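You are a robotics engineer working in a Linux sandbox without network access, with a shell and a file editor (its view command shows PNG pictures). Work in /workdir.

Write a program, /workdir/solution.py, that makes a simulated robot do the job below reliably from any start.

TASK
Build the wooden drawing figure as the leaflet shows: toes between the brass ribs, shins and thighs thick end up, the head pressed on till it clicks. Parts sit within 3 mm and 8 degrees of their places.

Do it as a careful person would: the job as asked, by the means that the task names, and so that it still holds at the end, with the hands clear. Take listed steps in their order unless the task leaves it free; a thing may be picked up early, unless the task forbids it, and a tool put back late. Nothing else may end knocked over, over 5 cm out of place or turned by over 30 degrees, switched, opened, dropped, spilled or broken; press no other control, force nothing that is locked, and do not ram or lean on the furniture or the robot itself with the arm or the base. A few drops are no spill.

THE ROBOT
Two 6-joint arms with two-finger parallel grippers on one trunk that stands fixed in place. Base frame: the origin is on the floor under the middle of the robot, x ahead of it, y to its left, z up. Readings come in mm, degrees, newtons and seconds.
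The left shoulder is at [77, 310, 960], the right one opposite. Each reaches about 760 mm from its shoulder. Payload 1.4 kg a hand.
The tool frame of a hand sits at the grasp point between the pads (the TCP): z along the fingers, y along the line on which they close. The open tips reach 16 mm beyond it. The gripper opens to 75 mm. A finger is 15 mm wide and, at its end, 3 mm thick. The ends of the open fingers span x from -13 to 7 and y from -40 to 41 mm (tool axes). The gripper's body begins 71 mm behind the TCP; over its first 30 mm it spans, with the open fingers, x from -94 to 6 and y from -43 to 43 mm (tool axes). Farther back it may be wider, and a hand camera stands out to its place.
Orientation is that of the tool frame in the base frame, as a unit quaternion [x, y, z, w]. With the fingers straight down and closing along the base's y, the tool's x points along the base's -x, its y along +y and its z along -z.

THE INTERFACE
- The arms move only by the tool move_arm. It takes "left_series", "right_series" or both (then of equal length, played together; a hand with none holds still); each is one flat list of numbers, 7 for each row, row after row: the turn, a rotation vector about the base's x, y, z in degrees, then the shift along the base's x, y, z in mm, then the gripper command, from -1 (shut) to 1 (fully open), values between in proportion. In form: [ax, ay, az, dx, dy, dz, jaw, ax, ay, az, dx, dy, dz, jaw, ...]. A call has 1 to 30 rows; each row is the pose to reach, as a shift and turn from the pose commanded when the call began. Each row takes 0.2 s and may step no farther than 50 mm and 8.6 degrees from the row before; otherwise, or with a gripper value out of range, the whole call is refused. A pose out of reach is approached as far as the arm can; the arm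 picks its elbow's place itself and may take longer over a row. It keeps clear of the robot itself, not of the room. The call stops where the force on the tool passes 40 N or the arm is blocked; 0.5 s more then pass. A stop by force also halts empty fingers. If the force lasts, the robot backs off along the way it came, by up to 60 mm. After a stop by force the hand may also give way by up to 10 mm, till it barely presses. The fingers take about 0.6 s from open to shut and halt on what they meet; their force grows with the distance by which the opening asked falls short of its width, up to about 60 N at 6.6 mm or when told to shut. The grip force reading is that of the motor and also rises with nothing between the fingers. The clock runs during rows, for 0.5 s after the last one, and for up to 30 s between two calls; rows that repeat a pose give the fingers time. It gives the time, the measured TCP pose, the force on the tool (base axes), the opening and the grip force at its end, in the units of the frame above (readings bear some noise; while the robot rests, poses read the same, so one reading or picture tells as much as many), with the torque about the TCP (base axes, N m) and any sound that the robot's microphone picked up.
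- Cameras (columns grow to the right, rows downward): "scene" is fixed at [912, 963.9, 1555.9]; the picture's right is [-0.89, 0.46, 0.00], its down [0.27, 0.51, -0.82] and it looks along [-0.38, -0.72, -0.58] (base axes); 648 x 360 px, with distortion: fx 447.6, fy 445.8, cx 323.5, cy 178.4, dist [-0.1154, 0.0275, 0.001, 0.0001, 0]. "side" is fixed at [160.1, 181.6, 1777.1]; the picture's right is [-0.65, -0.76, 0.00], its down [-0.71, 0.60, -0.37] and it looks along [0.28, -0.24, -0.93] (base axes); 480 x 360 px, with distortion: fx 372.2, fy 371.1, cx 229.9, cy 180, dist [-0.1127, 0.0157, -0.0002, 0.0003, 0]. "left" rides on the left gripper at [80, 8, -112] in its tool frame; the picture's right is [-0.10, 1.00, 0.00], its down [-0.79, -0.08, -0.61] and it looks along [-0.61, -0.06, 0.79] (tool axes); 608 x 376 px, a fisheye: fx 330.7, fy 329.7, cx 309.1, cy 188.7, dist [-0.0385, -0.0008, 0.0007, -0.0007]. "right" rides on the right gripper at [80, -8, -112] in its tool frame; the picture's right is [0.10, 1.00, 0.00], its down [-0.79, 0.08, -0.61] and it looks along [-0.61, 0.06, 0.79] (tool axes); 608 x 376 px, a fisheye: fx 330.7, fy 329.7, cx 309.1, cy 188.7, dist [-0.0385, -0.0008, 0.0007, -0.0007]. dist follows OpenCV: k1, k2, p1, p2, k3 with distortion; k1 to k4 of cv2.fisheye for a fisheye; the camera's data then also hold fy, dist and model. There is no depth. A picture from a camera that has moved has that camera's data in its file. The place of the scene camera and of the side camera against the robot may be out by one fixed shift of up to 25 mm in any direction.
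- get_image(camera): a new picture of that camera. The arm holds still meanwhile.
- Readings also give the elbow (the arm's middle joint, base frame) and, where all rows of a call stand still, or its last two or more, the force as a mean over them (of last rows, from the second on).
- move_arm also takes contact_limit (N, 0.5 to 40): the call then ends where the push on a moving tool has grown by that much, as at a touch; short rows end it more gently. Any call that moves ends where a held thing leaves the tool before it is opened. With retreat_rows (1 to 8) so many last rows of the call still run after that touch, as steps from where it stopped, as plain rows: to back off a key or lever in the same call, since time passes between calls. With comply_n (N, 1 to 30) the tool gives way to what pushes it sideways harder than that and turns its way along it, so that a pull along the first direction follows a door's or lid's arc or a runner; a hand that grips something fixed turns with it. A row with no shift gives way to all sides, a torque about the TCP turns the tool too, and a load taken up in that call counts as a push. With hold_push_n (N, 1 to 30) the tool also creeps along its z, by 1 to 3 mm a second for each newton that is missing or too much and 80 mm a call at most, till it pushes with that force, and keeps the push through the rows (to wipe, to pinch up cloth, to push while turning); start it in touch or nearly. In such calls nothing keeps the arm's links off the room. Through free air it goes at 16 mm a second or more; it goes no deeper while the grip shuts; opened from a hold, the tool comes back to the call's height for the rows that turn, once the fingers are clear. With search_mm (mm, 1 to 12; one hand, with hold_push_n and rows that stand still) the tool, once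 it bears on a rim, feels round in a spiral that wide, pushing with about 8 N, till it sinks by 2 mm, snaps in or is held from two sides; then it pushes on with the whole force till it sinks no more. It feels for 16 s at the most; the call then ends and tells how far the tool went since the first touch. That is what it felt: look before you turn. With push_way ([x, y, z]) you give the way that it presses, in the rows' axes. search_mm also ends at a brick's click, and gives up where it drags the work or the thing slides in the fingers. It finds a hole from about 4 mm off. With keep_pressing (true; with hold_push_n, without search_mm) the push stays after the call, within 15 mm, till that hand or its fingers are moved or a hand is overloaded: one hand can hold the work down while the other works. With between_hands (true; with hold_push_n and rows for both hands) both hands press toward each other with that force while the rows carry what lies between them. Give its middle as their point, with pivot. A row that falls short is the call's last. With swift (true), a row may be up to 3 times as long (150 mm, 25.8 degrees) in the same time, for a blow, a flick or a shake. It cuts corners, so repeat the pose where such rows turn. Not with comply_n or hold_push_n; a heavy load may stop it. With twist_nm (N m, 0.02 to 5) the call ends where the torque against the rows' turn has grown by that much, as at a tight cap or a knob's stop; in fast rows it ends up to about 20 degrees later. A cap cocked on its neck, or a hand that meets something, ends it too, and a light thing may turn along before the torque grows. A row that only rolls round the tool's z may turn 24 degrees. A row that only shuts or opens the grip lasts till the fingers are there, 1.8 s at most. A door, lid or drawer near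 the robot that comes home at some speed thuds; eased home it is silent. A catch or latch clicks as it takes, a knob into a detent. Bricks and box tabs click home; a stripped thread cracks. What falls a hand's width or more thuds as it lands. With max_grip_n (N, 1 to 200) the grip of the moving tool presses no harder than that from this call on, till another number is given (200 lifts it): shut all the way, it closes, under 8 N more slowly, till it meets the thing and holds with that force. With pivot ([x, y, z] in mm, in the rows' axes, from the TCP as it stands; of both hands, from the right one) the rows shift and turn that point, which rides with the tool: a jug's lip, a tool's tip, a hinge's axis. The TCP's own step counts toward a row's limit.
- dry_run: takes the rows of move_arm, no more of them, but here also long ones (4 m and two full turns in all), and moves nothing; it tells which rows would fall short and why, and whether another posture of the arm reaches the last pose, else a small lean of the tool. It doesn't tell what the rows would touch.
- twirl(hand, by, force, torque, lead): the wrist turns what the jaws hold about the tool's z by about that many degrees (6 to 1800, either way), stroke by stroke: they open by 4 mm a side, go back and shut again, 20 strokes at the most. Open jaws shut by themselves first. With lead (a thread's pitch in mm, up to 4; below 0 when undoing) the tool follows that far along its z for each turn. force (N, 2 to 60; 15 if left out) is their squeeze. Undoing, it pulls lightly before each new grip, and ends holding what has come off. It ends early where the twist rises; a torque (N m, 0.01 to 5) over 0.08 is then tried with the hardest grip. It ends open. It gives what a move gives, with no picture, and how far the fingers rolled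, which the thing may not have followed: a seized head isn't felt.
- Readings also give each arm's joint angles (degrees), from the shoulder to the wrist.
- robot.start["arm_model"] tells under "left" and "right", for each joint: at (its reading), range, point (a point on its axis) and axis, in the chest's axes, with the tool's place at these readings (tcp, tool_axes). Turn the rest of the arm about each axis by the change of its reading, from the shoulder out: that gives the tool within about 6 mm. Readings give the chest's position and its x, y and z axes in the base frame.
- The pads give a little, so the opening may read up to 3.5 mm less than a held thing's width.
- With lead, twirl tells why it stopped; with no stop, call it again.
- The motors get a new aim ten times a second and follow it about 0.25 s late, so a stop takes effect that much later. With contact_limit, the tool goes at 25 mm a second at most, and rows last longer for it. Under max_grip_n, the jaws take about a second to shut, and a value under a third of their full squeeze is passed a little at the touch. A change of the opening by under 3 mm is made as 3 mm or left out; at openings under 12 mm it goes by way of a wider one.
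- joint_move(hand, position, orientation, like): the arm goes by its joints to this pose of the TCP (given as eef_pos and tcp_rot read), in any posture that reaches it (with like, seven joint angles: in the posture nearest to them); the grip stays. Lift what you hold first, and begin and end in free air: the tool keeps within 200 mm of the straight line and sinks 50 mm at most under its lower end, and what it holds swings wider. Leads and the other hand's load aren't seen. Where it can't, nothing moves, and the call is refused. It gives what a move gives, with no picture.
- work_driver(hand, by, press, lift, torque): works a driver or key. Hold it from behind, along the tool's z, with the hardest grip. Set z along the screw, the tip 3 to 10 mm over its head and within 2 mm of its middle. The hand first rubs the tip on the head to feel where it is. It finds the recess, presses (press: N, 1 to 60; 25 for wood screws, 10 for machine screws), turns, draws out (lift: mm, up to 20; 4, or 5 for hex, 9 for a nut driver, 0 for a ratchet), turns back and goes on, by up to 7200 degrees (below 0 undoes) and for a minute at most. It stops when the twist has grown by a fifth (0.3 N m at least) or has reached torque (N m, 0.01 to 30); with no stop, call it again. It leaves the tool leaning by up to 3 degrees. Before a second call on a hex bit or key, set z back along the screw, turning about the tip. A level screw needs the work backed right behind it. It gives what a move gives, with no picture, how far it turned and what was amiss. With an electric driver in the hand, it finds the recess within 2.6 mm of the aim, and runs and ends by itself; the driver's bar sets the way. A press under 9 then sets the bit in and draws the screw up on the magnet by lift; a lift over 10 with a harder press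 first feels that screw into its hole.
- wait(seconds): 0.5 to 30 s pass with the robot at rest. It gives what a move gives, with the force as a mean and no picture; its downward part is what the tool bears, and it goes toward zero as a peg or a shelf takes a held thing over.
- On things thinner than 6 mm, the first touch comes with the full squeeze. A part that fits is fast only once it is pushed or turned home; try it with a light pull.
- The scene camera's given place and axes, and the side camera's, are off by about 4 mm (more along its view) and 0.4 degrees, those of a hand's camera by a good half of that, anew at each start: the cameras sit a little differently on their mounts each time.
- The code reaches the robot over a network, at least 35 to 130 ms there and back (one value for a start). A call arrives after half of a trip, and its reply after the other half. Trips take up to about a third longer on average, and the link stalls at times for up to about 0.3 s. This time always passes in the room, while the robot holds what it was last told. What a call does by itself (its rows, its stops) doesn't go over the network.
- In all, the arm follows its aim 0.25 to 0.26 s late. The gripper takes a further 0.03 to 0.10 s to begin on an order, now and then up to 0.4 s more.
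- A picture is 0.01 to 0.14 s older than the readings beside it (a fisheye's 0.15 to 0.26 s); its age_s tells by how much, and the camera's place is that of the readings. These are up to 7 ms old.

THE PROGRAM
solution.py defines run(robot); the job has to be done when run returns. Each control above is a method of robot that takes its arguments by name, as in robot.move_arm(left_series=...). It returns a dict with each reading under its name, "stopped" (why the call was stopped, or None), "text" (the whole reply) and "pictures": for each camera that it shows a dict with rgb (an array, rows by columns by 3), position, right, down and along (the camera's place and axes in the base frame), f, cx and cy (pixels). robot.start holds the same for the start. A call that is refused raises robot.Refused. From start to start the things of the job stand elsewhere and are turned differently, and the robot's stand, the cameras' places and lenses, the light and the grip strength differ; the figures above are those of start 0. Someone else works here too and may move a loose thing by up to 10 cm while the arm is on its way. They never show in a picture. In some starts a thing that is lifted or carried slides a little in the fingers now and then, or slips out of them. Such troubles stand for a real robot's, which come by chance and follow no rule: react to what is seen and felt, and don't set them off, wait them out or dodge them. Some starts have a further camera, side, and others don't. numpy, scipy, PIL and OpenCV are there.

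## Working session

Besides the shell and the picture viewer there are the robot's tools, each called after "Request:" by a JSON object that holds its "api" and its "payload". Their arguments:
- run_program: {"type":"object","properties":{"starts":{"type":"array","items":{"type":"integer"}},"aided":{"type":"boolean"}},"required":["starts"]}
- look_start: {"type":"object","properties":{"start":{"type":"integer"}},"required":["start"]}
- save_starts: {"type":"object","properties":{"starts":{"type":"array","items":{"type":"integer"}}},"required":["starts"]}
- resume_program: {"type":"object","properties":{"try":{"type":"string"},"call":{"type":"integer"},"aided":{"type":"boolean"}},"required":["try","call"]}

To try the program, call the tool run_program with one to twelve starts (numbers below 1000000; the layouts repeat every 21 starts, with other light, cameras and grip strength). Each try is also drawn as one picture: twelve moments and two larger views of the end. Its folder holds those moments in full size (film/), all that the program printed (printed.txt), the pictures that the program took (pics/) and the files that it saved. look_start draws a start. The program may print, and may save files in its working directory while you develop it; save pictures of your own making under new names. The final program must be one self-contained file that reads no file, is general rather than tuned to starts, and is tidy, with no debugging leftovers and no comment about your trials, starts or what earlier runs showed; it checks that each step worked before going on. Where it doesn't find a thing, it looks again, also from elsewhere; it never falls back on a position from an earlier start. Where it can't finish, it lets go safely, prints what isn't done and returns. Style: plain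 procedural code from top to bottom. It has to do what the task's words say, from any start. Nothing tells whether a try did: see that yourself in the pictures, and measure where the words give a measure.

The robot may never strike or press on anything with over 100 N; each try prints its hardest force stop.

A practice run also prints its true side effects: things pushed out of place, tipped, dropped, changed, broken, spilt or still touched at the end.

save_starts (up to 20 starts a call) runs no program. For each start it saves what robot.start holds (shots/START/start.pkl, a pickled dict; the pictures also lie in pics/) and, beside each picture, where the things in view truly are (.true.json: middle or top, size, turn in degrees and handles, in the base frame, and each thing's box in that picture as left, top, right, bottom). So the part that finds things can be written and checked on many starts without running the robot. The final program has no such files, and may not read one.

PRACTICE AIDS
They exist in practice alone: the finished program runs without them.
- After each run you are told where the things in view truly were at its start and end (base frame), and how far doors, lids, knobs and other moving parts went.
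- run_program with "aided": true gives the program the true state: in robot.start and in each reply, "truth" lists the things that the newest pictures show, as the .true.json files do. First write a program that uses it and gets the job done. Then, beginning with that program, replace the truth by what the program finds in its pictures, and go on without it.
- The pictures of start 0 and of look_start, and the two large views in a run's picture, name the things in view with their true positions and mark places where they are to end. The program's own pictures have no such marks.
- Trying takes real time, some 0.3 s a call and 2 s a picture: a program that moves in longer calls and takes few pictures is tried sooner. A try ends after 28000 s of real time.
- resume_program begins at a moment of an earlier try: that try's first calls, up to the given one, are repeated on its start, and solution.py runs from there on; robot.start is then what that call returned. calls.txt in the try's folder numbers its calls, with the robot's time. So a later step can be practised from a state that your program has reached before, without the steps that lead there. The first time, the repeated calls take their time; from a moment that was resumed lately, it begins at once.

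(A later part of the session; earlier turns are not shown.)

```bash
cd /workdir && cat src/e_fit.py src/f_find.py
```

```text
# ---------------------------------------------------------------- finding poses in pictures

def as_things(solids, margin=0.3):
    return [SimpleNamespace(form=form, T=T, margin=margin) for form, T in solids]


def outline_of(group, view, others):
    """The edge samples that a view shows of some things, past its own hand, each other and the others."""
    scene = list({id(item): item for item in [*group, *others, *view.other_hand, *as_things(hand_solids(view.hand, view.width), 1)]}.values())
    parts = [outline(item.form, item.T, view, [(other.form, other.T, other.margin) for other in scene if other is not item]) for item in group]
    return [np.concatenate(column) for column in zip(*parts)]


def edge_rates(group, view, others):
    """The group's outline in a view, how its shifts and turns move that outline, and the weight of each sample."""
    points, pixels, normals, lengths = outline_of(group, view, others)
    rates = pixel_rates(view, points, normals)
    return points, pixels, normals, np.c_[rates, np.radians(np.cross(points - middle(group[0]), rates))], lengths / (1.5 + (rates ** 2).sum(1))


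def match_when_shifted(group, view, others, shifts):
    """How well the group's outline fits a view for each of many small shifts; the largest count a little less."""
    points, pixels, normals, _, weights = edge_rates(group, view, others)
    moved = pixels + np.tensordot(shifts, project(view, points + np.eye(3)[:, None]) - pixels, 1)
    return edge_match(blurred(view.edges, 1), moved, normals) @ weights * (1 - 0.1 * (norm(shifts) / shifts.max()) ** 2)


def aligned(view, group, others, reach):
    """A copy of the view, shifted across its line of sight by up to reach mm so that the group fits it best."""
    shifts = lattice(*[np.arange(-reach, reach + 0.1, 0.5)] * 2) @ np.linalg.svd([middle(group[0]) - view.T[:3, 3]])[2][1:]
    back = pose(-shifts[match_when_shifted(group, view, others, shifts).argmax()])
    return SimpleNamespace(**vars(view) | {"T": back @ view.T, "hand": back @ view.hand})


def shift_to_fit(group, views, others, reach):
    """Shifts the group by up to reach mm to where it fits all the views best."""
    shifts = lattice(*[np.linspace(-reach, reach, 15)] * 3)
    shift = shifts[sum(match_when_shifted(group, view, others, shifts) for view in views).argmax()]
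    for item in group:
        item.T = pose(shift) @ item.T


def fit(groups, views, others=(), doubt=((5, 5, 5, 20, 20, 20),), drift=(0.3,), spreads=(2.5, 2, 1.5, 1, 1, 0.8), axes=np.eye(3)):
    """Moves rigid groups of things till their edges lie on those of the pictures, and gives the views as corrected. doubt: for each group, how far
    it may be off (mm along and degrees about the base's axes, or the given axes for the first one); drift: how far each view's place may be off."""
    prior = np.diag(np.r_[np.broadcast_to(doubt, (len(groups), 6)), np.outer(np.broadcast_to(drift, len(views)), (1, 1, 1, 0.12, 0.12, 0.12))].ravel() ** -2.0)
    prior[:6, :6] = np.kron(np.eye(2), axes) @ prior[:6, :6] @ np.kron(np.eye(2), axes.T)
    x, views, others = np.zeros(len(prior)), [SimpleNamespace(**vars(view)) for view in views], sum(groups, list(others))
    for spread in spreads:
        normal, pull = prior.copy(), -prior @ x
        for k, group in enumerate(groups):
            for v, view in enumerate(views, len(groups)):
                points, pixels, normals, rates, weights = edge_rates(group, view, others)
                if len(points) > 4:
                    offsets, trust = nearest_edges(view, pixels, normals, spread)
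                    rates = np.c_[rates, -rates[:, :3], -np.radians(np.cross(points - view.T[:3, 3], rates[:, :3]))]
                    own = np.r_[6 * k:6 * k + 6, 6 * v:6 * v + 6]
                    normal[np.ix_(own, own)] += rates.T * (weights * trust) @ rates
                    pull[own] += rates.T * (weights * trust) @ offsets
        change = np.linalg.solve(normal, pull)
        x += change
        for group, step in zip(groups, change.reshape(-1, 6)):
            move = turned_about(middle(group[0]), step[3:], step[:3])
            for item in group:
                item.T = move @ item.T
        for view, step in zip(views, change.reshape(-1, 6)[len(groups):]):
            view.T, view.hand = turned_about(view.T[:3, 3], step[3:], step[:3]) @ np.array([view.T, view.hand])
    return views


def agreement(group, views, others):
    """How well the views bear out a group's outline, from 0 to 1."""
    matched, length = 0, 10
    for view in views:
        _, pixels, normals, lengths = outline_of(group, view, others)
        matched += np.max([edge_match(view.edges, pixels + k * normals, normals) for k in (-1, 0, 1)], 0) @ lengths
        length += lengths.sum()
    return matched / length


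LOOKS = (spin("z", 137.508 * np.arange(200)) @ spin("y", np.degrees(np.arccos(np.linspace(-0.995, 0.995, 200)))))[:, :3, 2]


@cache
def silhouettes(kind):
    """For each direction of view: evenly spread samples of the outline, as points, directions and the length that each stands for."""
    form, rows = FORMS[kind], []
    count = int(np.clip(form.radius, 20, 64))
    for look in LOOKS:
        chosen = edges_seen(form, form.middle + 400 * look)
        way = np.cumsum(norm(np.cross(form.along[chosen], look)))
        chosen = chosen[np.searchsorted(way, (np.arange(count) + 0.5) / count * way[-1])]
        rows.append(np.c_[form.points[chosen], unit(form.along[chosen]) * way[-1] / count])
    return np.float32(rows)


def clues(view, blur):
    """For each pixel: its edge, blurred, whether it counts, and its brightness."""
    if blur not in view.fields:
        counts = view.free.copy()
        for item in view.other_hand:
            for piece in item.form.pieces:
                cv2.fillConvexPoly(counts, cv2.convexHull(np.int32(project(view, carry(item.T, piece)))), 0)
        for item in view.known:
            _, pixels, normals, lengths = outline(item.form, item.T, view)
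            half = normals[:, ::-1] * (1, -1) * lengths[:, None] / 2
            cv2.polylines(counts, np.int32(np.stack([pixels - half, pixels + half], 1) + 0.5), False, 0, 2)
        edges = blurred(view.edges * counts[..., None], blur) * (1 + 0.64 * blur ** 2) ** 0.5
        view.fields[blur] = np.dstack([edges, counts, view.tones[..., 0]])
    return view.fields[blur]


def evidence(kind, poses, views, blur):
    """For each pose: the length of outline, in pixels, that the views confirm, less a price for each pixel that they should. Dark bores add to it."""
    total, form, undo = 0, FORMS[kind], inv(poses)
    for view in views:
        eyes, local = carry(undo, view.T[:3, 3]), np.float32(inv(view.T) @ poses)
        rows = silhouettes(kind)[((eyes - form.middle) @ LOOKS.T).argmax(1)]
        points = rows[..., :3] @ np.swapaxes(local[:, :3, :3], 1, 2) + local[:, None, :3, 3]
        pixels = through_lens(view, points)
        dx, dy = np.moveaxis(through_lens(view, points + rows[..., 3:] @ np.swapaxes(local[:, :3, :3], 1, 2)) - pixels, -1, 0)
        a, b, counts, _ = np.moveaxis(sample(clues(view, blur), pixels), -1, 0)
        length = np.hypot(dx, dy) + 1e-6
        total = total + ((a * (dy * dy - dx * dx) - 2 * b * dx * dy) / length - 0.2 * counts * length).sum(1)
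        for x, z, radius in form.holes:
            facing = np.maximum(unit(eyes - (x, 0, z))[:, 2] * (1 if z else -1) - 0.2, 0)
            around = sample(clues(view, blur), through_lens(view, carry(local, lathe((z, 0), (z, radius + 2.2), at=(x, 0, 0), sides=5)[4:])))
            darker = np.clip((around[:, 1:, 3].mean(1) - around[:, 1:, 3].std(1) - around[:, 0, 3]) / 0.15, -1, 1)
            total += 4 * radius * view.f[0] / norm(eyes) * facing * darker * around[..., 2].min(1)
    return total


def without(views, items):
    """Copies of the views in which the outlines of these things don't count."""
    return [SimpleNamespace(**vars(view) | {"known": items, "fields": {}}) for view in views]


def search(kind, poses, views, shift, turn, keep=4):
    """A random search with shrinking steps (mm, degrees) for the best pose. The poses to begin with come in groups; the best of a few groups are tried."""
    def moved(steps):
        return turned_about(carry(poses, FORMS[kind].middle), steps[..., 3:], steps[..., :3]) @ poses

    dice, poses = np.random.default_rng(0), poses.reshape(len(poses), -1, 4, 4)
    scores = evidence(kind, poses.reshape(-1, 4, 4), views, 2).reshape(len(poses), -1)
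    poses = poses[np.arange(len(poses)), scores.argmax(1)][np.argsort(-scores.max(1))[:keep]]
    for size, blur in ((1, 2), (0.8, 2), (0.6, 1.3), (0.5, 1.3), (0.4, 1.3), (0.3, 0.8), (0.2, 0.8), (0.15, 0.8)):
        steps = size * dice.normal(size=(48, len(poses), 6)) * np.r_[np.broadcast_to(shift, 3), np.broadcast_to(turn, 3)]
        scores = evidence(kind, moved(steps).reshape(-1, 4, 4), views, blur).reshape(48, -1)
        poses = moved(np.take_along_axis(steps, np.argsort(-scores, 0)[:5, :, None], 0).mean(0))
    return poses[evidence(kind, poses, views, 0.8).argmax()]


# ---------------------------------------------------------------- finding everything on the table

def table_grid(step):
    return np.dstack(np.meshgrid(np.arange(170, 1000, step), np.arange(-850, 851, step), indexing="ij")).astype(float)


def mosaic(views, step, height, picture):
    """A map of the table: the mean over the views of picture(view, the cells' pixels), near views counting more."""
    grid, total, weights = table_grid(step), 0, 0.1
    points = np.dstack([grid, np.broadcast_to(height, grid.shape[:2])])
    for view in views:
        pixels = project(view, points)
        weight = (cv2.erode(sample(view.free, pixels), np.ones((3, 3))) * (300 / norm(points - view.T[:3, 3])) ** 2)[..., None]
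        total, weights = total + weight * np.atleast_3d(picture(view, pixels)), weights + weight
    return np.float32(total / weights)


def flat_edges(views, step, height):
    return mosaic(views, step, height, lambda view, pixels: edge_field(sample(view.tones, pixels)))


def peaks(heights, apart, count):
    """Row and column of a map's highest peaks."""
    found = np.argwhere(heights == ndimage.maximum_filter(heights, apart))
    return found[np.argsort(-heights[tuple(found.T)])[:count]]


def footprints(kind, edges, height, yaws):
    """Poses on the table in which a big thing's lowest edges best fit the table's map of edges (4 mm a cell)."""
    form, scores = FORMS[kind], []
    low = (form.points[:, 2] == 0) & (np.abs(form.points[:, :2] / form.corners[:, :2].max(0)) > 0.7).any(1)
    reach = int(form.radius / 4) + 3
    for T in spin("z", yaws):
        kernel, along = np.zeros((2 * reach + 1,) * 2, complex), carry(T, form.along[low]) @ (1, 1j, 0)
        np.add.at(kernel, tuple(np.round(carry(T, form.points[low])[:, :2].T / 4).astype(int) + reach), np.conj(along) ** 2 / np.abs(along))
        scores.append(blurred(cv2.filter2D(edges[..., 0], -1, kernel.real) + cv2.filter2D(edges[..., 1], -1, kernel.imag), 1))
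    best = tuple(peaks(np.max(scores, 0), 7, 100).T)
    return pose(np.c_[table_grid(4)[best], np.full(len(best[0]), height)]) @ spin("z", yaws[np.argmax(scores, 0)[best]])


def find_pair(kind, poses, views):
    """The two things of a kind, from poses near which they may stand."""
    found = []
    for _ in range(2):
        item = thing(kind, search(kind, poses, views, 5, (0.4, 0.4, 1.5), keep=2))
        fit([[item]], views, doubt=(10, 10, 10, 1.5, 1.5, 5), drift=3, spreads=(5, 3, 2, 1.5, 1))
        poses = poses[norm(poses[:, :2, 3] - item.T[:2, 3]) > 1.3 * item.form.radius]
        found.append(item)
    return found


def level(arms, views):
    """Finds the mats and moves each shoulder so that its camera sees them level and in the same places. Gives the mats."""
    height = max(np.arange(660, 830, 5), key=lambda z: (flat_edges(views, 10, z) ** 2).sum())
    mats = find_pair("mat", footprints("mat", flat_edges(views, 4, height), height - 8, np.arange(0, 180, 3))[:15], views)
    flat = [thing("mat", pose((*mat.T[:2, 3], mats[0].T[2, 3])) @ spin("z", heading_of(mat.T))) for mat in mats]
    for arm in arms:
        own, seen = [view for view in views if view.arm is arm], [thing("mat", mat.T) for mat in mats]
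        fit([[mat] for mat in seen], own, doubt=(10, 10, 10, 1, 1, 1), spreads=(6, 4, 3, 2, 1.5, 1, 1))
        here, there = [np.vstack([carry(mat.T, mat.form.corners) for mat in pair]) for pair in (seen, flat)]
        turn = Rotation.align_vectors(there - there.mean(0), here - here.mean(0))[0].as_rotvec(degrees=True)
        change = turned_about(here.mean(0), turn, there.mean(0) - here.mean(0))
        arm.base = change @ arm.base
        for view in own:
            view.T, view.hand = change @ view.T, change @ view.hand
    return flat


def find_leaflets(world, views):
    poses = footprints("leaflet", flat_edges(views, 4, world.table), world.table, np.arange(-45, 46, 3))
    poses = poses[poses[:, 0, 3] > min(mat.T[0, 3] for mat in world.mats) + 100]
    return find_pair("leaflet", np.vstack([poses, poses @ spin("z", 180)]), views)


def find_stand(world, views):
    poses = footprints("stand", flat_edges(views, 4, world.table + 12), world.table, np.zeros(1))[:6]
    poses = (poses[:, None] @ spin("z", np.arange(0, 180, 6))).reshape(-1, 4, 4)
    stand = thing("stand", search("stand", poses, views, 3, (0.3, 0.3, 4)))
    fit([[stand]], views, doubt=(5, 5, 5, 0.5, 0.5, 5), drift=0.7)
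    either = stand.T @ spin("z", [0, 180])
    feet = sum(evidence("foot", either @ item.seat.T, views, 0.8) for item in world.built[:2])
    stand.T, world.stand = either[(evidence("ribs", either, views, 0.8) + feet).argmax()], stand
    for item in world.built:
        item.T = seat_pose(world, item.seat)


def surface(world, places):
    """The height of the table or the mat under each place."""
    on_mat = [distance_to(mat.form, carry(inv(mat.T), np.insert(places[..., :2], 2, world.table + 4, -1))) < 0 for mat in world.mats]
    return world.table + 9 * np.any(on_mat, 0)


def standing_out(world, views):
    """A map, 2 mm a cell, of where something small differs from its surroundings."""
    def contrast(view, pixels):
        return sample(np.clip(norm(view.tones - tones(cv2.medianBlur(view.rgb, 51))) / 0.25 - 0.2, 0, 1), pixels)

    grid = table_grid(2)
    marks = mosaic(views, 2, surface(world, grid) + 6, contrast)[..., 0]
    for item in world.leaflets + [world.stand]:
        marks[distance_to(item.form, (grid - item.T[:2, 3]) @ item.T[:2, :3] * (1, 1, 0) + UP) < 3] = 0
    return cv2.morphologyEx(marks, cv2.MORPH_OPEN, cv2.getStructuringElement(cv2.MORPH_ELLIPSE, (7, 7)))


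def blobs(world, marks, size):
    spots = table_grid(2)[tuple(peaks(blurred(marks, size / 2) - 0.6 * blurred(marks, 1.5 * size) - (marks < 0.2), 7, 300).T)]
    spots = spots[spots[:, 0] < max(leaflet.T[0, 3] for leaflet in world.leaflets)][:50]
    return np.c_[spots, surface(world, spots)]


def best_views(views, point, count):
    """The views that show a point largest."""
    ranked = sorted(views, key=lambda view: norm(view.T[:3, 3] - point))
    return [view for view in ranked if sample(view.free, project(view, point + 10 * np.eye(3))).all()][:count]


@cache
def lying(kind):
    """Poses of a part with its lowest point at the height 0 and its middle above the origin."""
    form = FORMS[kind]
    turns = np.vstack([spin("z", np.arange(0, 360, 18) if any(tilt) or kind not in ROUND else [0]) @ pose(turn=tilt) for tilt in RESTS[kind]])
    return pose(np.c_[-carry(turns, form.middle)[:, :2], -carry(turns, form.corners)[..., 2].min(1)]) @ turns


def overlap(a, b):
    """How deep two things seem to be in each other."""
    return -min(distance_to(p.form, carry(inv(p.T) @ q.T, np.vstack([q.form.cloud, q.form.middle]))).min() for p, q in ((a, b), (b, a)))


def lowest(item):
    return carry(item.T, item.form.corners)[:, 2].min()


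def resting(world, kind, place, step):
    """Poses in which a part may rest near a place, grouped by how it is turned."""
    levels = np.unique(surface(world, place[:2] + lattice((-12, 12), (-12, 12))))
    places = lattice(place[0] + step * np.arange(-1, 2), place[1] + step * np.arange(-1, 2), levels)
    return pose(places) @ lying(kind)[:, None]


def find_parts(world, views, kinds, known):
    """Tries each kind of part at each blob, and keeps the best fits that don't overlap."""
    marks, views = standing_out(world, views), without(views, world.mats + known)
    candidates, found = [], []
    for kind in sorted(set(kinds)):
        size = 5 if kind in ROUND + ("rack",) else 10
        spots = [(resting(world, kind, spot, 1 + 0.4 * size), near, 3 + sum(view.f[0] / norm(view.T[:3, 3] - spot) for view in near))
                 for spot in blobs(world, marks, size) if len(near := best_views(views, spot, 8)) > 3]
        rough = [evidence(kind, poses.reshape(-1, 4, 4), near[:5], 2).max() for poses, near, _ in spots]
        for k in np.argsort(rough)[::-1][:6 + 5 * kinds.count(kind)]:
            poses, near, scale = spots[k]
            item = thing(kind, search(kind, poses, near, 2, 2 if kind == "rack" else 9, keep=6))
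            if -5 < lowest(item) - world.table < 14:
                doubts = sum(other.kind == kind and norm(middle(other) - middle(item)) < 12 for other in world.refuted)
                candidates.append((evidence(kind, item.T[None], near, 0.8)[0] / scale * 0.5 ** doubts, item))
    for score, item in sorted(candidates, key=lambda entry: -entry[0]):
        item.score = score
        if score > 0 and all(overlap(item, other) < 2.5 for other in found + known):
            found.append(item)
    return found
```

```bash
cd /workdir && cat src/g_plan.py src/h_look.py
```

```text
# ---------------------------------------------------------------- keeping clear of things

FOREARM = shape([box((-95, -25), (-38, 38), (-35, 275)), box((-40, 38), (-42, 42), (-40, 40))], step=10)
WRIST = shape([box((-75, 35), (-38, 38), (-32, 106))], step=10)
TRUNK = SimpleNamespace(form=shape([box((-60, 152), (-400, 400), (600, 915))], step=25), T=np.eye(4))
MAT_EDGE = shape([box((-127, 127), (-112, 112), (-20, 9))], step=6)


def body(arm, q, opening):
    """The arm's solids at these joint angles, the fingers first."""
    frames = links(arm, q)
    return hand_solids(frames[6], opening) + [(CAMERA, frames[6]), (WRIST, frames[3]), (FOREARM, frames[2])]


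def other_arm(world, arm):
    return world.arms[arm is world.arms[0]]


def arm_things(arm):
    return as_things(body(arm, joints_now(arm), arm.width) + ([(arm.held.form, hand_pose(arm) @ arm.held.in_hand)] if arm.held else []))


def standing(world, but=None):
    return [item for item in world.leaflets + world.fixed + [world.stand] + world.built + world.loose if item is not but]


def gaps(solids, obstacles, far=20.0):
    """For each posture in a stack: the least distance between the solids and the obstacles, up to far."""
    least = np.full(len(solids[0][1]), far)
    middles, radii = np.array([middle(other) for other in obstacles]), np.array([other.form.radius for other in obstacles])
    for form, T in solids:
        near = distance_to(form, carry(inv(T), middles)) - radii < least[:, None]
        for k in np.flatnonzero(near.any(0)):
            rows = np.flatnonzero(near[:, k])
            relative = inv(obstacles[k].T) @ T[rows]
            for a, b, M in ((form, obstacles[k].form, relative), (obstacles[k].form, form, inv(relative))):
                points = carry(M, a.cloud)
                close = np.nonzero(np.maximum(b.bounds[0] - points, points - b.bounds[1]).max(-1) < least[rows, None])
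                np.minimum.at(least, rows[close[0]], distance_to(b, points[close]))
    return least


def bottoms(solids):
    return np.min([(T[..., 2, :3] @ form.corners.T).min(-1) + T[..., 2, 3] for form, T in solids], 0)


def ground_gaps(world, solids):
    return np.minimum(bottoms(solids) - world.table, gaps(solids, as_things([(MAT_EDGE, mat.T) for mat in world.mats])))


def room(world, arm, q, opening, obstacles):
    """The arm's clearance in each posture. Its fingertips may go nearer to the table than the rest."""
    solids = body(arm, q, opening)
    return np.min([gaps(solids, obstacles + [TRUNK]), ground_gaps(world, solids[:2]) + 2.5, ground_gaps(world, solids[2:]) - 1.5], 0)


def travel_room(world, arm, q):
    other = arm_things(other_arm(world, arm))
    least = np.minimum(room(world, arm, q, arm.width, standing(world)), gaps(body(arm, q, arm.width), other, 45.0) - 25)
    if arm.held:
        load = [(arm.held.form, tool(arm, q) @ arm.held.in_hand)]
        least = np.min([least, gaps(load, standing(world) + other + [TRUNK]), ground_gaps(world, load)], 0)
    return least


def route(world, arm, goal):
    """The shortest way through a few joint postures that keeps clear of everything, or None."""
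    ends = np.array([joints_now(arm), goal])
    hands, end_room = tool(arm, ends), travel_room(world, arm, ends)
    backed = [raised(hands, up) @ pose((0, 0, -back)) for up, back in ((30, 0), (70, 0), (130, 0), (0, 40), (30, 70), (80, 60), (0, 110))]
    spread = np.vstack([joints_for(arm, np.vstack(backed)), for_side(arm, SURVEY), [for_side(arm, HOME)],
                        np.repeat(ends, 25, 0) + world.dice.normal((0, -15, 0, 0, 0, 0), (15, 12, 15, 20, 15, 25), (50, 6))])
    nodes = np.vstack([ends, spread[freedom(arm, spread) > 2]])
    costs, checked = norm((nodes[:, None] - nodes) * (8, 7, 6, 4, 3, 2)) + 30, set()
    for attempt in range(150):
        lengths, before = sparse.csgraph.dijkstra(costs, indices=1, return_predecessors=True)
        if not np.isfinite(lengths[0]):
            break
        way = [0]
        while way[-1] != 1:
            way.append(before[way[-1]])
        leg = next((leg for leg in zip(way, way[1:]) if leg not in checked), None)
        if leg is None:
            return nodes[way[1:]]
        steps = in_steps(arm, nodes[list(leg)], 10)
        from_ends = norm(tool(arm, steps)[:, None, :3, 3] - hands[:, :3, 3])
        checked.add(leg)
        if (travel_room(world, arm, steps) < np.minimum((end_room - 2 + 0.1 * from_ends).min(1), 15)).any():
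            costs[leg], costs[leg[::-1]] = np.inf, np.inf
            if attempt == 0:
                costs[2 + np.flatnonzero(travel_room(world, arm, nodes[2:]) < 8)] = np.inf
    return None


# ---------------------------------------------------------------- choosing grips

def grips_at(place, headings, width, cost=0.0):
    """Hand poses in a part's frame that close on a place: from all round the line of closing, deep in the jaws or at their tips."""
    return [SimpleNamespace(T=pose(place) @ spin("z", heading) @ spin("y", 180 - pitch) @ pose((-x, 0, -z)), width=width, cost=cost + shallow)
            for heading in headings for pitch in np.arange(-180, 180, 6) for x, z, shallow in ((-1.5, 5, 0), (0, 10, 0.3), (1.2, 12.5, 1))]


GRIPS = {"foot": grips_at((0, -4, 7.5), (90, 270), 18) + grips_at((0, -18, 6), (90, 270), 17, 2) + grips_at((0, -13.6, 5), (0, 180), 45, 6),
         "shin": grips_at((0, 0, 30.6), [0], 17.4), "ball": grips_at((0, 0, 6.4), [0], 18), "thigh": grips_at((0, 0, 39), [0], 26.4),
         "pelvis": grips_at((0, 0, 12), [0], 29.4) + grips_at((0, 0, 55), (0, 90), 4.8, 0.5), "waist": grips_at((0, 0, 8), [0], 26),
         "chest": grips_at((0, 0, 31), [0], 32.4) + grips_at((0, 0, 56.5), (30, 60, 90, 120, 150), 12.2, 2),
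         "arm": grips_at((15.5, 0, 0), (0, 180), 16.8) + grips_at((0, 0, 7.3), (-50, -25, 0, 25, 50, 130, 155, 180, 205, 230), 21.6, 1),
         "head": grips_at((0, 0, 20), [0], 26.8)}
ALL_ROUND = spin("z", np.arange(0, 360, 15))
SAME = {"foot": spin("z", [0]), "arm": spin("z", [0]), "pelvis": spin("z", [0, 180]), "chest": spin("z", [0, 180]),
        "shin": ALL_ROUND, "thigh": ALL_ROUND, "head": ALL_ROUND,
        **{kind: np.vstack([ALL_ROUND, turned_about(FORMS[kind].middle, OVER) @ ALL_ROUND]) for kind in ("ball", "waist")}}


def nearest_fit(item, T):
    """Of the poses that are as good as T for a part, the one that it has to turn least for."""
    turns = turn_of(T @ SAME[item.kind] @ inv(item.T))
    k = norm(turns).argmin()
    return turned_about(T[:3, 3], -turns[k] * UP * (item.kind in ROUND)) @ T @ SAME[item.kind][k]


def column(arm, T, top, bottom=0):
    """Joint angles for a straight way down from top to bottom mm above a hand pose, and these heights."""
    heights = np.linspace(top, bottom, int(abs(top - bottom) / 4) + 2)
    return joints_for(arm, raised(T, heights)), heights


@cache
def grip_costs(kind):
    """For each grip: its cost, infinite where the hand would hit the part, and how far a rod can pass through before it meets the hand."""
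    grips, rods = GRIPS[kind], np.arange(0, 161, 4)
    costs, lengths = np.zeros(len(grips)), np.zeros(len(grips))
    for k, grip in enumerate(grips):
        solids = [(form, T[None]) for form, T in hand_solids(grip.T, grip.width + SLACK) + [(CAMERA, grip.T)]]
        costs[k] = grip.cost if gaps(solids, [thing(kind, np.eye(4))], 2.5)[0] >= 2.5 else np.inf
        lengths[k] = rods[np.r_[np.min([distance_to(form, carry(inv(T[0]), rods[:-1, None] * UP)) for form, T in solids], 0) < 4, True].argmax()]
    return costs, lengths


def free_spots(world, item):
    """Roomy places on the table, well inside what is known to be table, where a part could be set down."""
    known = np.vstack([carry(mat.T, mat.form.corners)[:, :2] for mat in world.mats] + [place[None, :2] for place in world.vacated])
    fence, grid = ConvexHull(known).equations, table_grid(15).reshape(-1, 2)
    grid = grid[(grid @ fence[:, :2].T + fence[:, 2]).max(1) < -5]
    levels = surface(world, grid[:, None] + lattice((-1, 0, 1), (-1, 0, 1)) * (12 + min(item.form.radius, 35)))
    grid = np.c_[grid, levels[:, 4]][np.ptp(levels, axis=1) == 0]
    space = np.min([distance_to(other.form, carry(inv(other.T), grid + 8 * UP)) for other in standing(world, item)], 0)
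    grid, scores, spots = grid[space > 40], (np.minimum(space, 110) - 0.1 * np.abs(grid[:, 1]) - 0.1 * grid[:, 0])[space > 40], []
    while len(spots) < 8 and len(grid):
        spots.append(grid[scores.argmax()])
        grid, scores = grid[norm(grid - spots[-1]) > 80], scores[norm(grid - spots[-1]) > 80]
    return spots


def rest_poses(world, item, on_its_side):
    """Poses in which a part could be set down: upright, and lying too if that is asked for."""
    spots, turns = pose(np.reshape(free_spots(world, item), (-1, 1, 3))), lying(item.kind)
    upright = turns[turns[:, 2, 2] > 0.99][:20 // min(len(SAME[item.kind]), 2)]
    flat = turns[np.abs(turns[:, 2, 2]) < 0.2][::2] if on_its_side else turns[:0]
    return [*(spots @ upright).reshape(-1, 4, 4), *(spots[:3] @ flat).reshape(-1, 4, 4)]


def try_hold(world, arm, item, grip, hand, top, threading):
    """Checks the hand's way down to a hold. Gives its cost and how far above the hold the hand has to stop."""
    q, heights = column(arm, hand, top)
    usable = np.minimum.accumulate(freedom(arm, q)) > 3
    if not usable[0]:
        return np.inf, top
    obstacles = standing(world, item) + [thing(item.kind, hand @ inv(grip.T))]
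    space = np.minimum.accumulate(room(world, arm, q[usable], grip.width + SLACK, obstacles))
    heights = heights[:np.count_nonzero(space > 2.4)]
    costs = np.where((heights == 0) | threading & (heights <= top - HOVER - 30), 6 / np.minimum(space[:len(heights)], 6) - 1 + 0.03 * heights, np.inf)
    return (costs.min(), heights[costs.argmin()]) if len(heights) else (np.inf, top)


def first_guess(world, item, places, hands, tops):
    """For each arm, place, grip and turn: the cost of the arm's posture there; infinite out of reach or where the table is in the way."""
    askew = np.abs(hands[..., 2, 1])
    sane = (hands[..., 2, 2] < 0.3) & (askew < np.where(np.arange(len(places)) < 2, 0.7, 0.2)[:, None, None])
    at, solids = np.nonzero(sane)[0], hand_solids(hands[sane], 30) + [(CAMERA, hands[sane])]
    sane[sane] = (bottoms(solids[:2]) > surface(world, places[:, :3, 3])[at] - 0.1) & (bottoms(solids[2:]) > world.table + 3.9)
    costs, top = np.full((2,) + sane.shape, np.inf), tops[np.nonzero(sane)[0]]
    for arm, own in zip(world.arms, costs):
        free = np.min([freedom(arm, joints_for(arm, raised(hands[sane], height))) for height in (top, top - RISE)], 0)
        own[sane] = np.where(free > 3, 8 / np.maximum(free, 3) + 2 * askew[sane], np.inf)
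    return costs


def cheapest_chain(costs, grip_cost, detours):
    """The holds (arm, place, grip, turn) of the cheapest carries from place 0 to place 1, and their cost."""
    holds = costs.min(-1) + grip_cost / 2
    onward, legs = np.where(np.arange(holds.shape[1]) == 1, 0, np.inf), []
    for _ in range(detours + 1):
        ahead = holds + onward[:, None]
        total = (holds + ahead.min(1)[:, None]).transpose(1, 0, 2).reshape(len(onward), -1)
        legs.insert(0, (total.argmin(1), ahead.argmin(1)))
        onward = np.r_[np.inf, np.inf, total.min(1)[2:]]
    here, chain = 0, []
    for choice, target in legs:
        a, g = divmod(choice[here], len(grip_cost))
        chain += [(a, place, g, costs[a, place, g].argmin()) for place in (here, target[a, g])]
        here = target[a, g]
    return chain, total[0].min()


def plan_move(world, item, seat, detours):
    """The cheapest way to get a part to a seat, with so many stops on the table. Gives its first carry, or None."""
    holder = next((arm for arm in world.arms if arm.held is item), None)
    (grip_cost, passes), grips = grip_costs(item.kind), GRIPS[item.kind]
    grips = [SimpleNamespace(T=inv(item.in_hand), width=item.width) if holder else grips[0]] + grips
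    grip_cost = np.r_[0 if holder else np.inf, grip_cost + world.setbacks * world.dice.random(len(grip_cost))]
    places = np.array([item.T, seat_pose(world, seat)] + (rest_poses(world, item, detours > 1) if detours else []))
    tops = np.r_[item.rise, seat.lift + HOVER, np.full(len(places) - 2, RISE)]
    hands = places[:, None, None] @ SAME[item.kind] @ np.array([grip.T for grip in grips])[:, None]
    guess = np.zeros(hands.shape[:3])
    guess[1, 1:] = 0.02 * np.maximum(seat.lift - passes, 0)[:, None]
    costs, stops = first_guess(world, item, places, hands, tops) + guess, {}
    costs[:, 2:] += 2 * (places[2:, 2, 2] < 0.5)[:, None, None]
    if holder:
        costs[:, 0], hold = np.inf, (int(holder is world.arms[1]), 0, 0, 0)
        costs[hold], stops[hold] = 0, 0
    for _ in range(600):
        chain, cost = cheapest_chain(costs, grip_cost, detours)
        if not np.isfinite(cost):
            break
        hold = next((hold for hold in chain if hold not in stops), None)
        if hold is None:
            return SimpleNamespace(arm=world.arms[chain[0][0]], item=item, seat=None if detours else seat, width=grips[chain[0][2]].width, cost=cost,
                                   start=hands[chain[0][1:]], end=hands[chain[1][1:]], stop=stops[chain[1]])
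        extra, stops[hold] = try_hold(world, world.arms[hold[0]], item, grips[hold[2]], hands[hold[1:]], tops[hold[1]], hold[1] == 1)
        costs[hold] += max(0.7 * extra - guess[hold[1:]], 0)
    return None


# ---------------------------------------------------------------- moving and looking closely

class Mishap(Exception):
    pass


def require(condition, trouble):
    if not condition:
        raise Mishap(trouble)


def glide(arm, *poses, pace=5, **options):
    """Moves the hand in straight lines. Gives the way from the last pose to where the hand has got."""
    path = [hand_pose(arm)]
    for T in poses:
        start, shares = path[-1], np.linspace(0, 1, int(1.1 * norm(T[:3, 3] - path[-1][:3, 3]) / pace) + 2)[1:, None]
        path += list(turned_about(start[:3, 3], shares * turn_of(T @ inv(start)), shares * (T - start)[:3, 3]) @ start)
    q = joints_for(arm, np.array(path[1:]))
    require((freedom(arm, q) > -10).all(), f"the {arm.name} arm can't reach")
    follow(arm, q, pace, **options)
    return (hand_pose(arm) - poses[-1])[:3, 3]


def come_down(arm, T, within):
    """Lowers the hand to a pose, and again from a little above till it ends that near, sideways."""
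    for _ in range(5):
        glide(arm, raised(T, 14), raised(T, 8))
        glide(arm, raised(T, 4), pace=3)
        if norm(glide(arm, T, pace=3)[:2]) < within:
            break


def withdraw(arm):
    """Lifts the hand straight out of the tight place that it may be in."""
    height, arm.way_out = arm.way_out - hand_pose(arm)[2, 3], 0
    if height > 3:
        glide(arm, raised(hand_pose(arm), height), pace=8)


def go(world, arm, *goals):
    """Takes the arm to the first of these postures that it finds a free way to."""
    withdraw(arm)
    way = next((way for goal in goals if (way := route(world, arm, goal)) is not None), None)
    require(way is not None, f"the {arm.name} arm finds no free way")
    require(follow(arm, way), f"the {arm.name} arm was stopped")


def park(world, arm):
    if np.abs(joints_now(arm) - for_side(arm, HOME)).max() > 5:
        go(world, arm, for_side(arm, HOME))
    if arm.astray:
        regain_aim(arm)


def set_jaws(arm, opening, **options):
    arm.opening = min(opening, 75.0)
    send(arm, np.tile(arm.aim, (7, 1)), **options)


def stances():
    """Hand poses whose camera has the origin in view, beyond the fingertips."""
    heading, pitch, roll, far = lattice(np.arange(0, 360, 15), np.arange(-15, 75, 12), (-25, 0, 25), (175, 215, 270, 350)).T
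    return spin("z", heading) @ spin("y", 180 - pitch) @ spin("z", roll) @ pose((-80, 0, 112) - np.outer(far, (-0.375, 0, 0.927)))


STANCES = stances()


def insight(world, arm, eyes, item, spots):
    """For each eye: how much it would tell of the place of some spots on an item, as a 3 x 3 matrix."""
    blockers = [(other.form, other.T, other.margin) for other in standing(world, item) + holding_hand(other_arm(world, arm))]
    share = in_sight(np.tile(spots, (len(eyes), 1)), np.repeat(eyes, len(spots), 0), blockers).reshape(len(eyes), -1).mean(1)
    way = eyes - spots.mean(0)
    return (np.eye(3) - unit(way)[:, :, None] * unit(way)[:, None]) * (share ** 2 * (200 / norm(way)) ** 2)[:, None, None]


def holding_hand(arm):
    return as_things(hand_solids(hand_pose(arm), arm.width) + [(CAMERA, hand_pose(arm))], 1) if arm.held else []


def look(world, arm, item, views, also=np.zeros((0, 3))):
    """Takes the picture that adds most to what the views show of an item, and of some further spots."""
    spots = np.vstack([carry(item.T, item.form.cloud[::len(item.form.cloud) // 30 + 1]), also])
    q = joints_for(arm, pose(spots.mean(0)) @ STANCES)
    q = world.dice.permutation(q[freedom(arm, q) > 5])[:250]
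    q = q[travel_room(world, arm, q) > 12]
    require(len(q), f"the {arm.name} camera can't get a view of the {item.kind}")
    eyes = np.vstack([(tool(arm, q) @ arm.mount)[:, :3, 3], *[view.T[:3, 3] for view in views]])
    matrices, ways = insight(world, arm, eyes, item, spots), eyes - spots.mean(0)
    gains = np.log(np.linalg.det(matrices[:len(q)] + matrices[len(q):].sum(0) + 0.03 * np.eye(3))) - 0.001 * norm(q - joints_now(arm))
    gains -= 2 * (angle(ways[:len(q), None], ways[len(q):]) < 25).any(1)
    go(world, arm, *q[np.argsort(-gains)[:6]])
    view = photograph(arm)
    view.other_hand = holding_hand(other_arm(world, arm))
    return view


def nearest_arm(world, item):
    return min(world.arms, key=lambda arm: norm(middle(item) - arm.base[:3, 3]))


def look_twice(world, arm, item, views=(), also=np.zeros((0, 3))):
    first = look(world, arm, item, list(views), also)
    return [*views, first, look(world, arm, item, [*views, first], also)]


def examine(world, item):
    """Settles a loose part's pose from two close views."""
    arm = nearest_arm(world, item)
    park(world, other_arm(world, arm))
    views = look_twice(world, arm, item)
    poses = item.T[None] if item.kind == "arm" else np.vstack([resting(world, item.kind, middle(item), 3), [[item.T] * 9]])
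    item.T = search(item.kind, poses, without(views, world.mats + standing(world, item)), 1.5, 6, keep=8)
    item.views = fit([[item]], views, standing(world), doubt=(3, 3, 3, 10, 10, 10), drift=0.7)
    if agreement([item], item.views, standing(world)) < 0.35:
        world.refuted.append(item)
        raise Mishap(f"the {item.kind} isn't where it was")
    if item.kind in ("ball", "waist") and item.T[2, 2] < 0:
        item.T = item.T @ turned_about(item.form.middle, OVER)
    if angle(item.T[:3, 2], UP) < (15 if item.kind in ROUND else 2.5):
        item.T = levelled(item.T, middle(item))


def fit_figure(world, seat, views, drift):
    """Finds the figure in the views. Gives what the seat is on, the rest of the figure, and the views as corrected."""
    base, others = base_of(world, seat), standing(world) + in_hands(world)
    rest = [item for item in [world.stand] + world.built if item is not base and item.seat is not seat]
    world.stand.T = levelled(world.stand.T, carry(world.stand.T, 170 * UP))
    for item in world.built:
        item.T = nearest_fit(item, seat_pose(world, item.seat)) if item.kind not in ("pelvis", "chest") else item.T
    shift_to_fit([base] + rest, views, others, 10)
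    views = fit([[base] + rest], views, others, doubt=(2, 2, 2, 0.5, 0.5, 3), drift=drift)
    require(agreement([base] + rest, views, others) > 0.3, "the stand isn't where it was")
    return base, rest, views


def fit_hold(world, item, seat, views):
    """Finds the held part and what it goes on in the holder's view and the other hand's. Gives how well the part is seen."""
    own, fingers, others = views[0], views[1].other_hand[:2], standing(world) + [item]
    item.T, fixed, drift = own.hand @ item.in_hand, np.full(6, 0.01), np.r_[0.01, np.full(len(views) - 1, 0.7)]
    views = [own] + fit([fingers], [aligned(view, fingers + [item], others, 8) for view in views[1:]], others, doubt=fixed, drift=1)
    base, rest, views = fit_figure(world, seat, views, drift)
    x, z, swing = lattice(np.arange(-8, 9, 2), np.arange(-8, 9, 2), np.arange(-48, 49, 8)).T
    slid = own.hand @ turned_about(item.held_at, np.outer(swing, (0, 1, 0)), np.c_[x, 0 * x, z]) @ item.in_hand
    masked, kept = without(views, standing(world)), item.T
    poses = np.array([search(item.kind, poses, masked, 0.8, 2.5) for poses in (kept[None], slid)])
    scores = evidence(item.kind, poses, masked, 0.8)
    item.T = poses[int(scores[1] > scores[0] + 0.1 * abs(scores[0]) + 3)]
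    doubt = [(1.5, 0.7, 1.5, 3, 5, 3), (1, 1, 1, 0.3, 0.3, 1) if base is world.stand else (1, 1, 1, 2, 2, 2)]
    views = fit([[item], [base]], views, others, doubt, 0.5 * drift, (1.5, 1.2, 1, 0.8, 0.8), own.hand[:3, :3])
    item.in_hand = inv(views[0].hand) @ item.T
    item.debug = scores, views
    return agreement([item], views, others)
```

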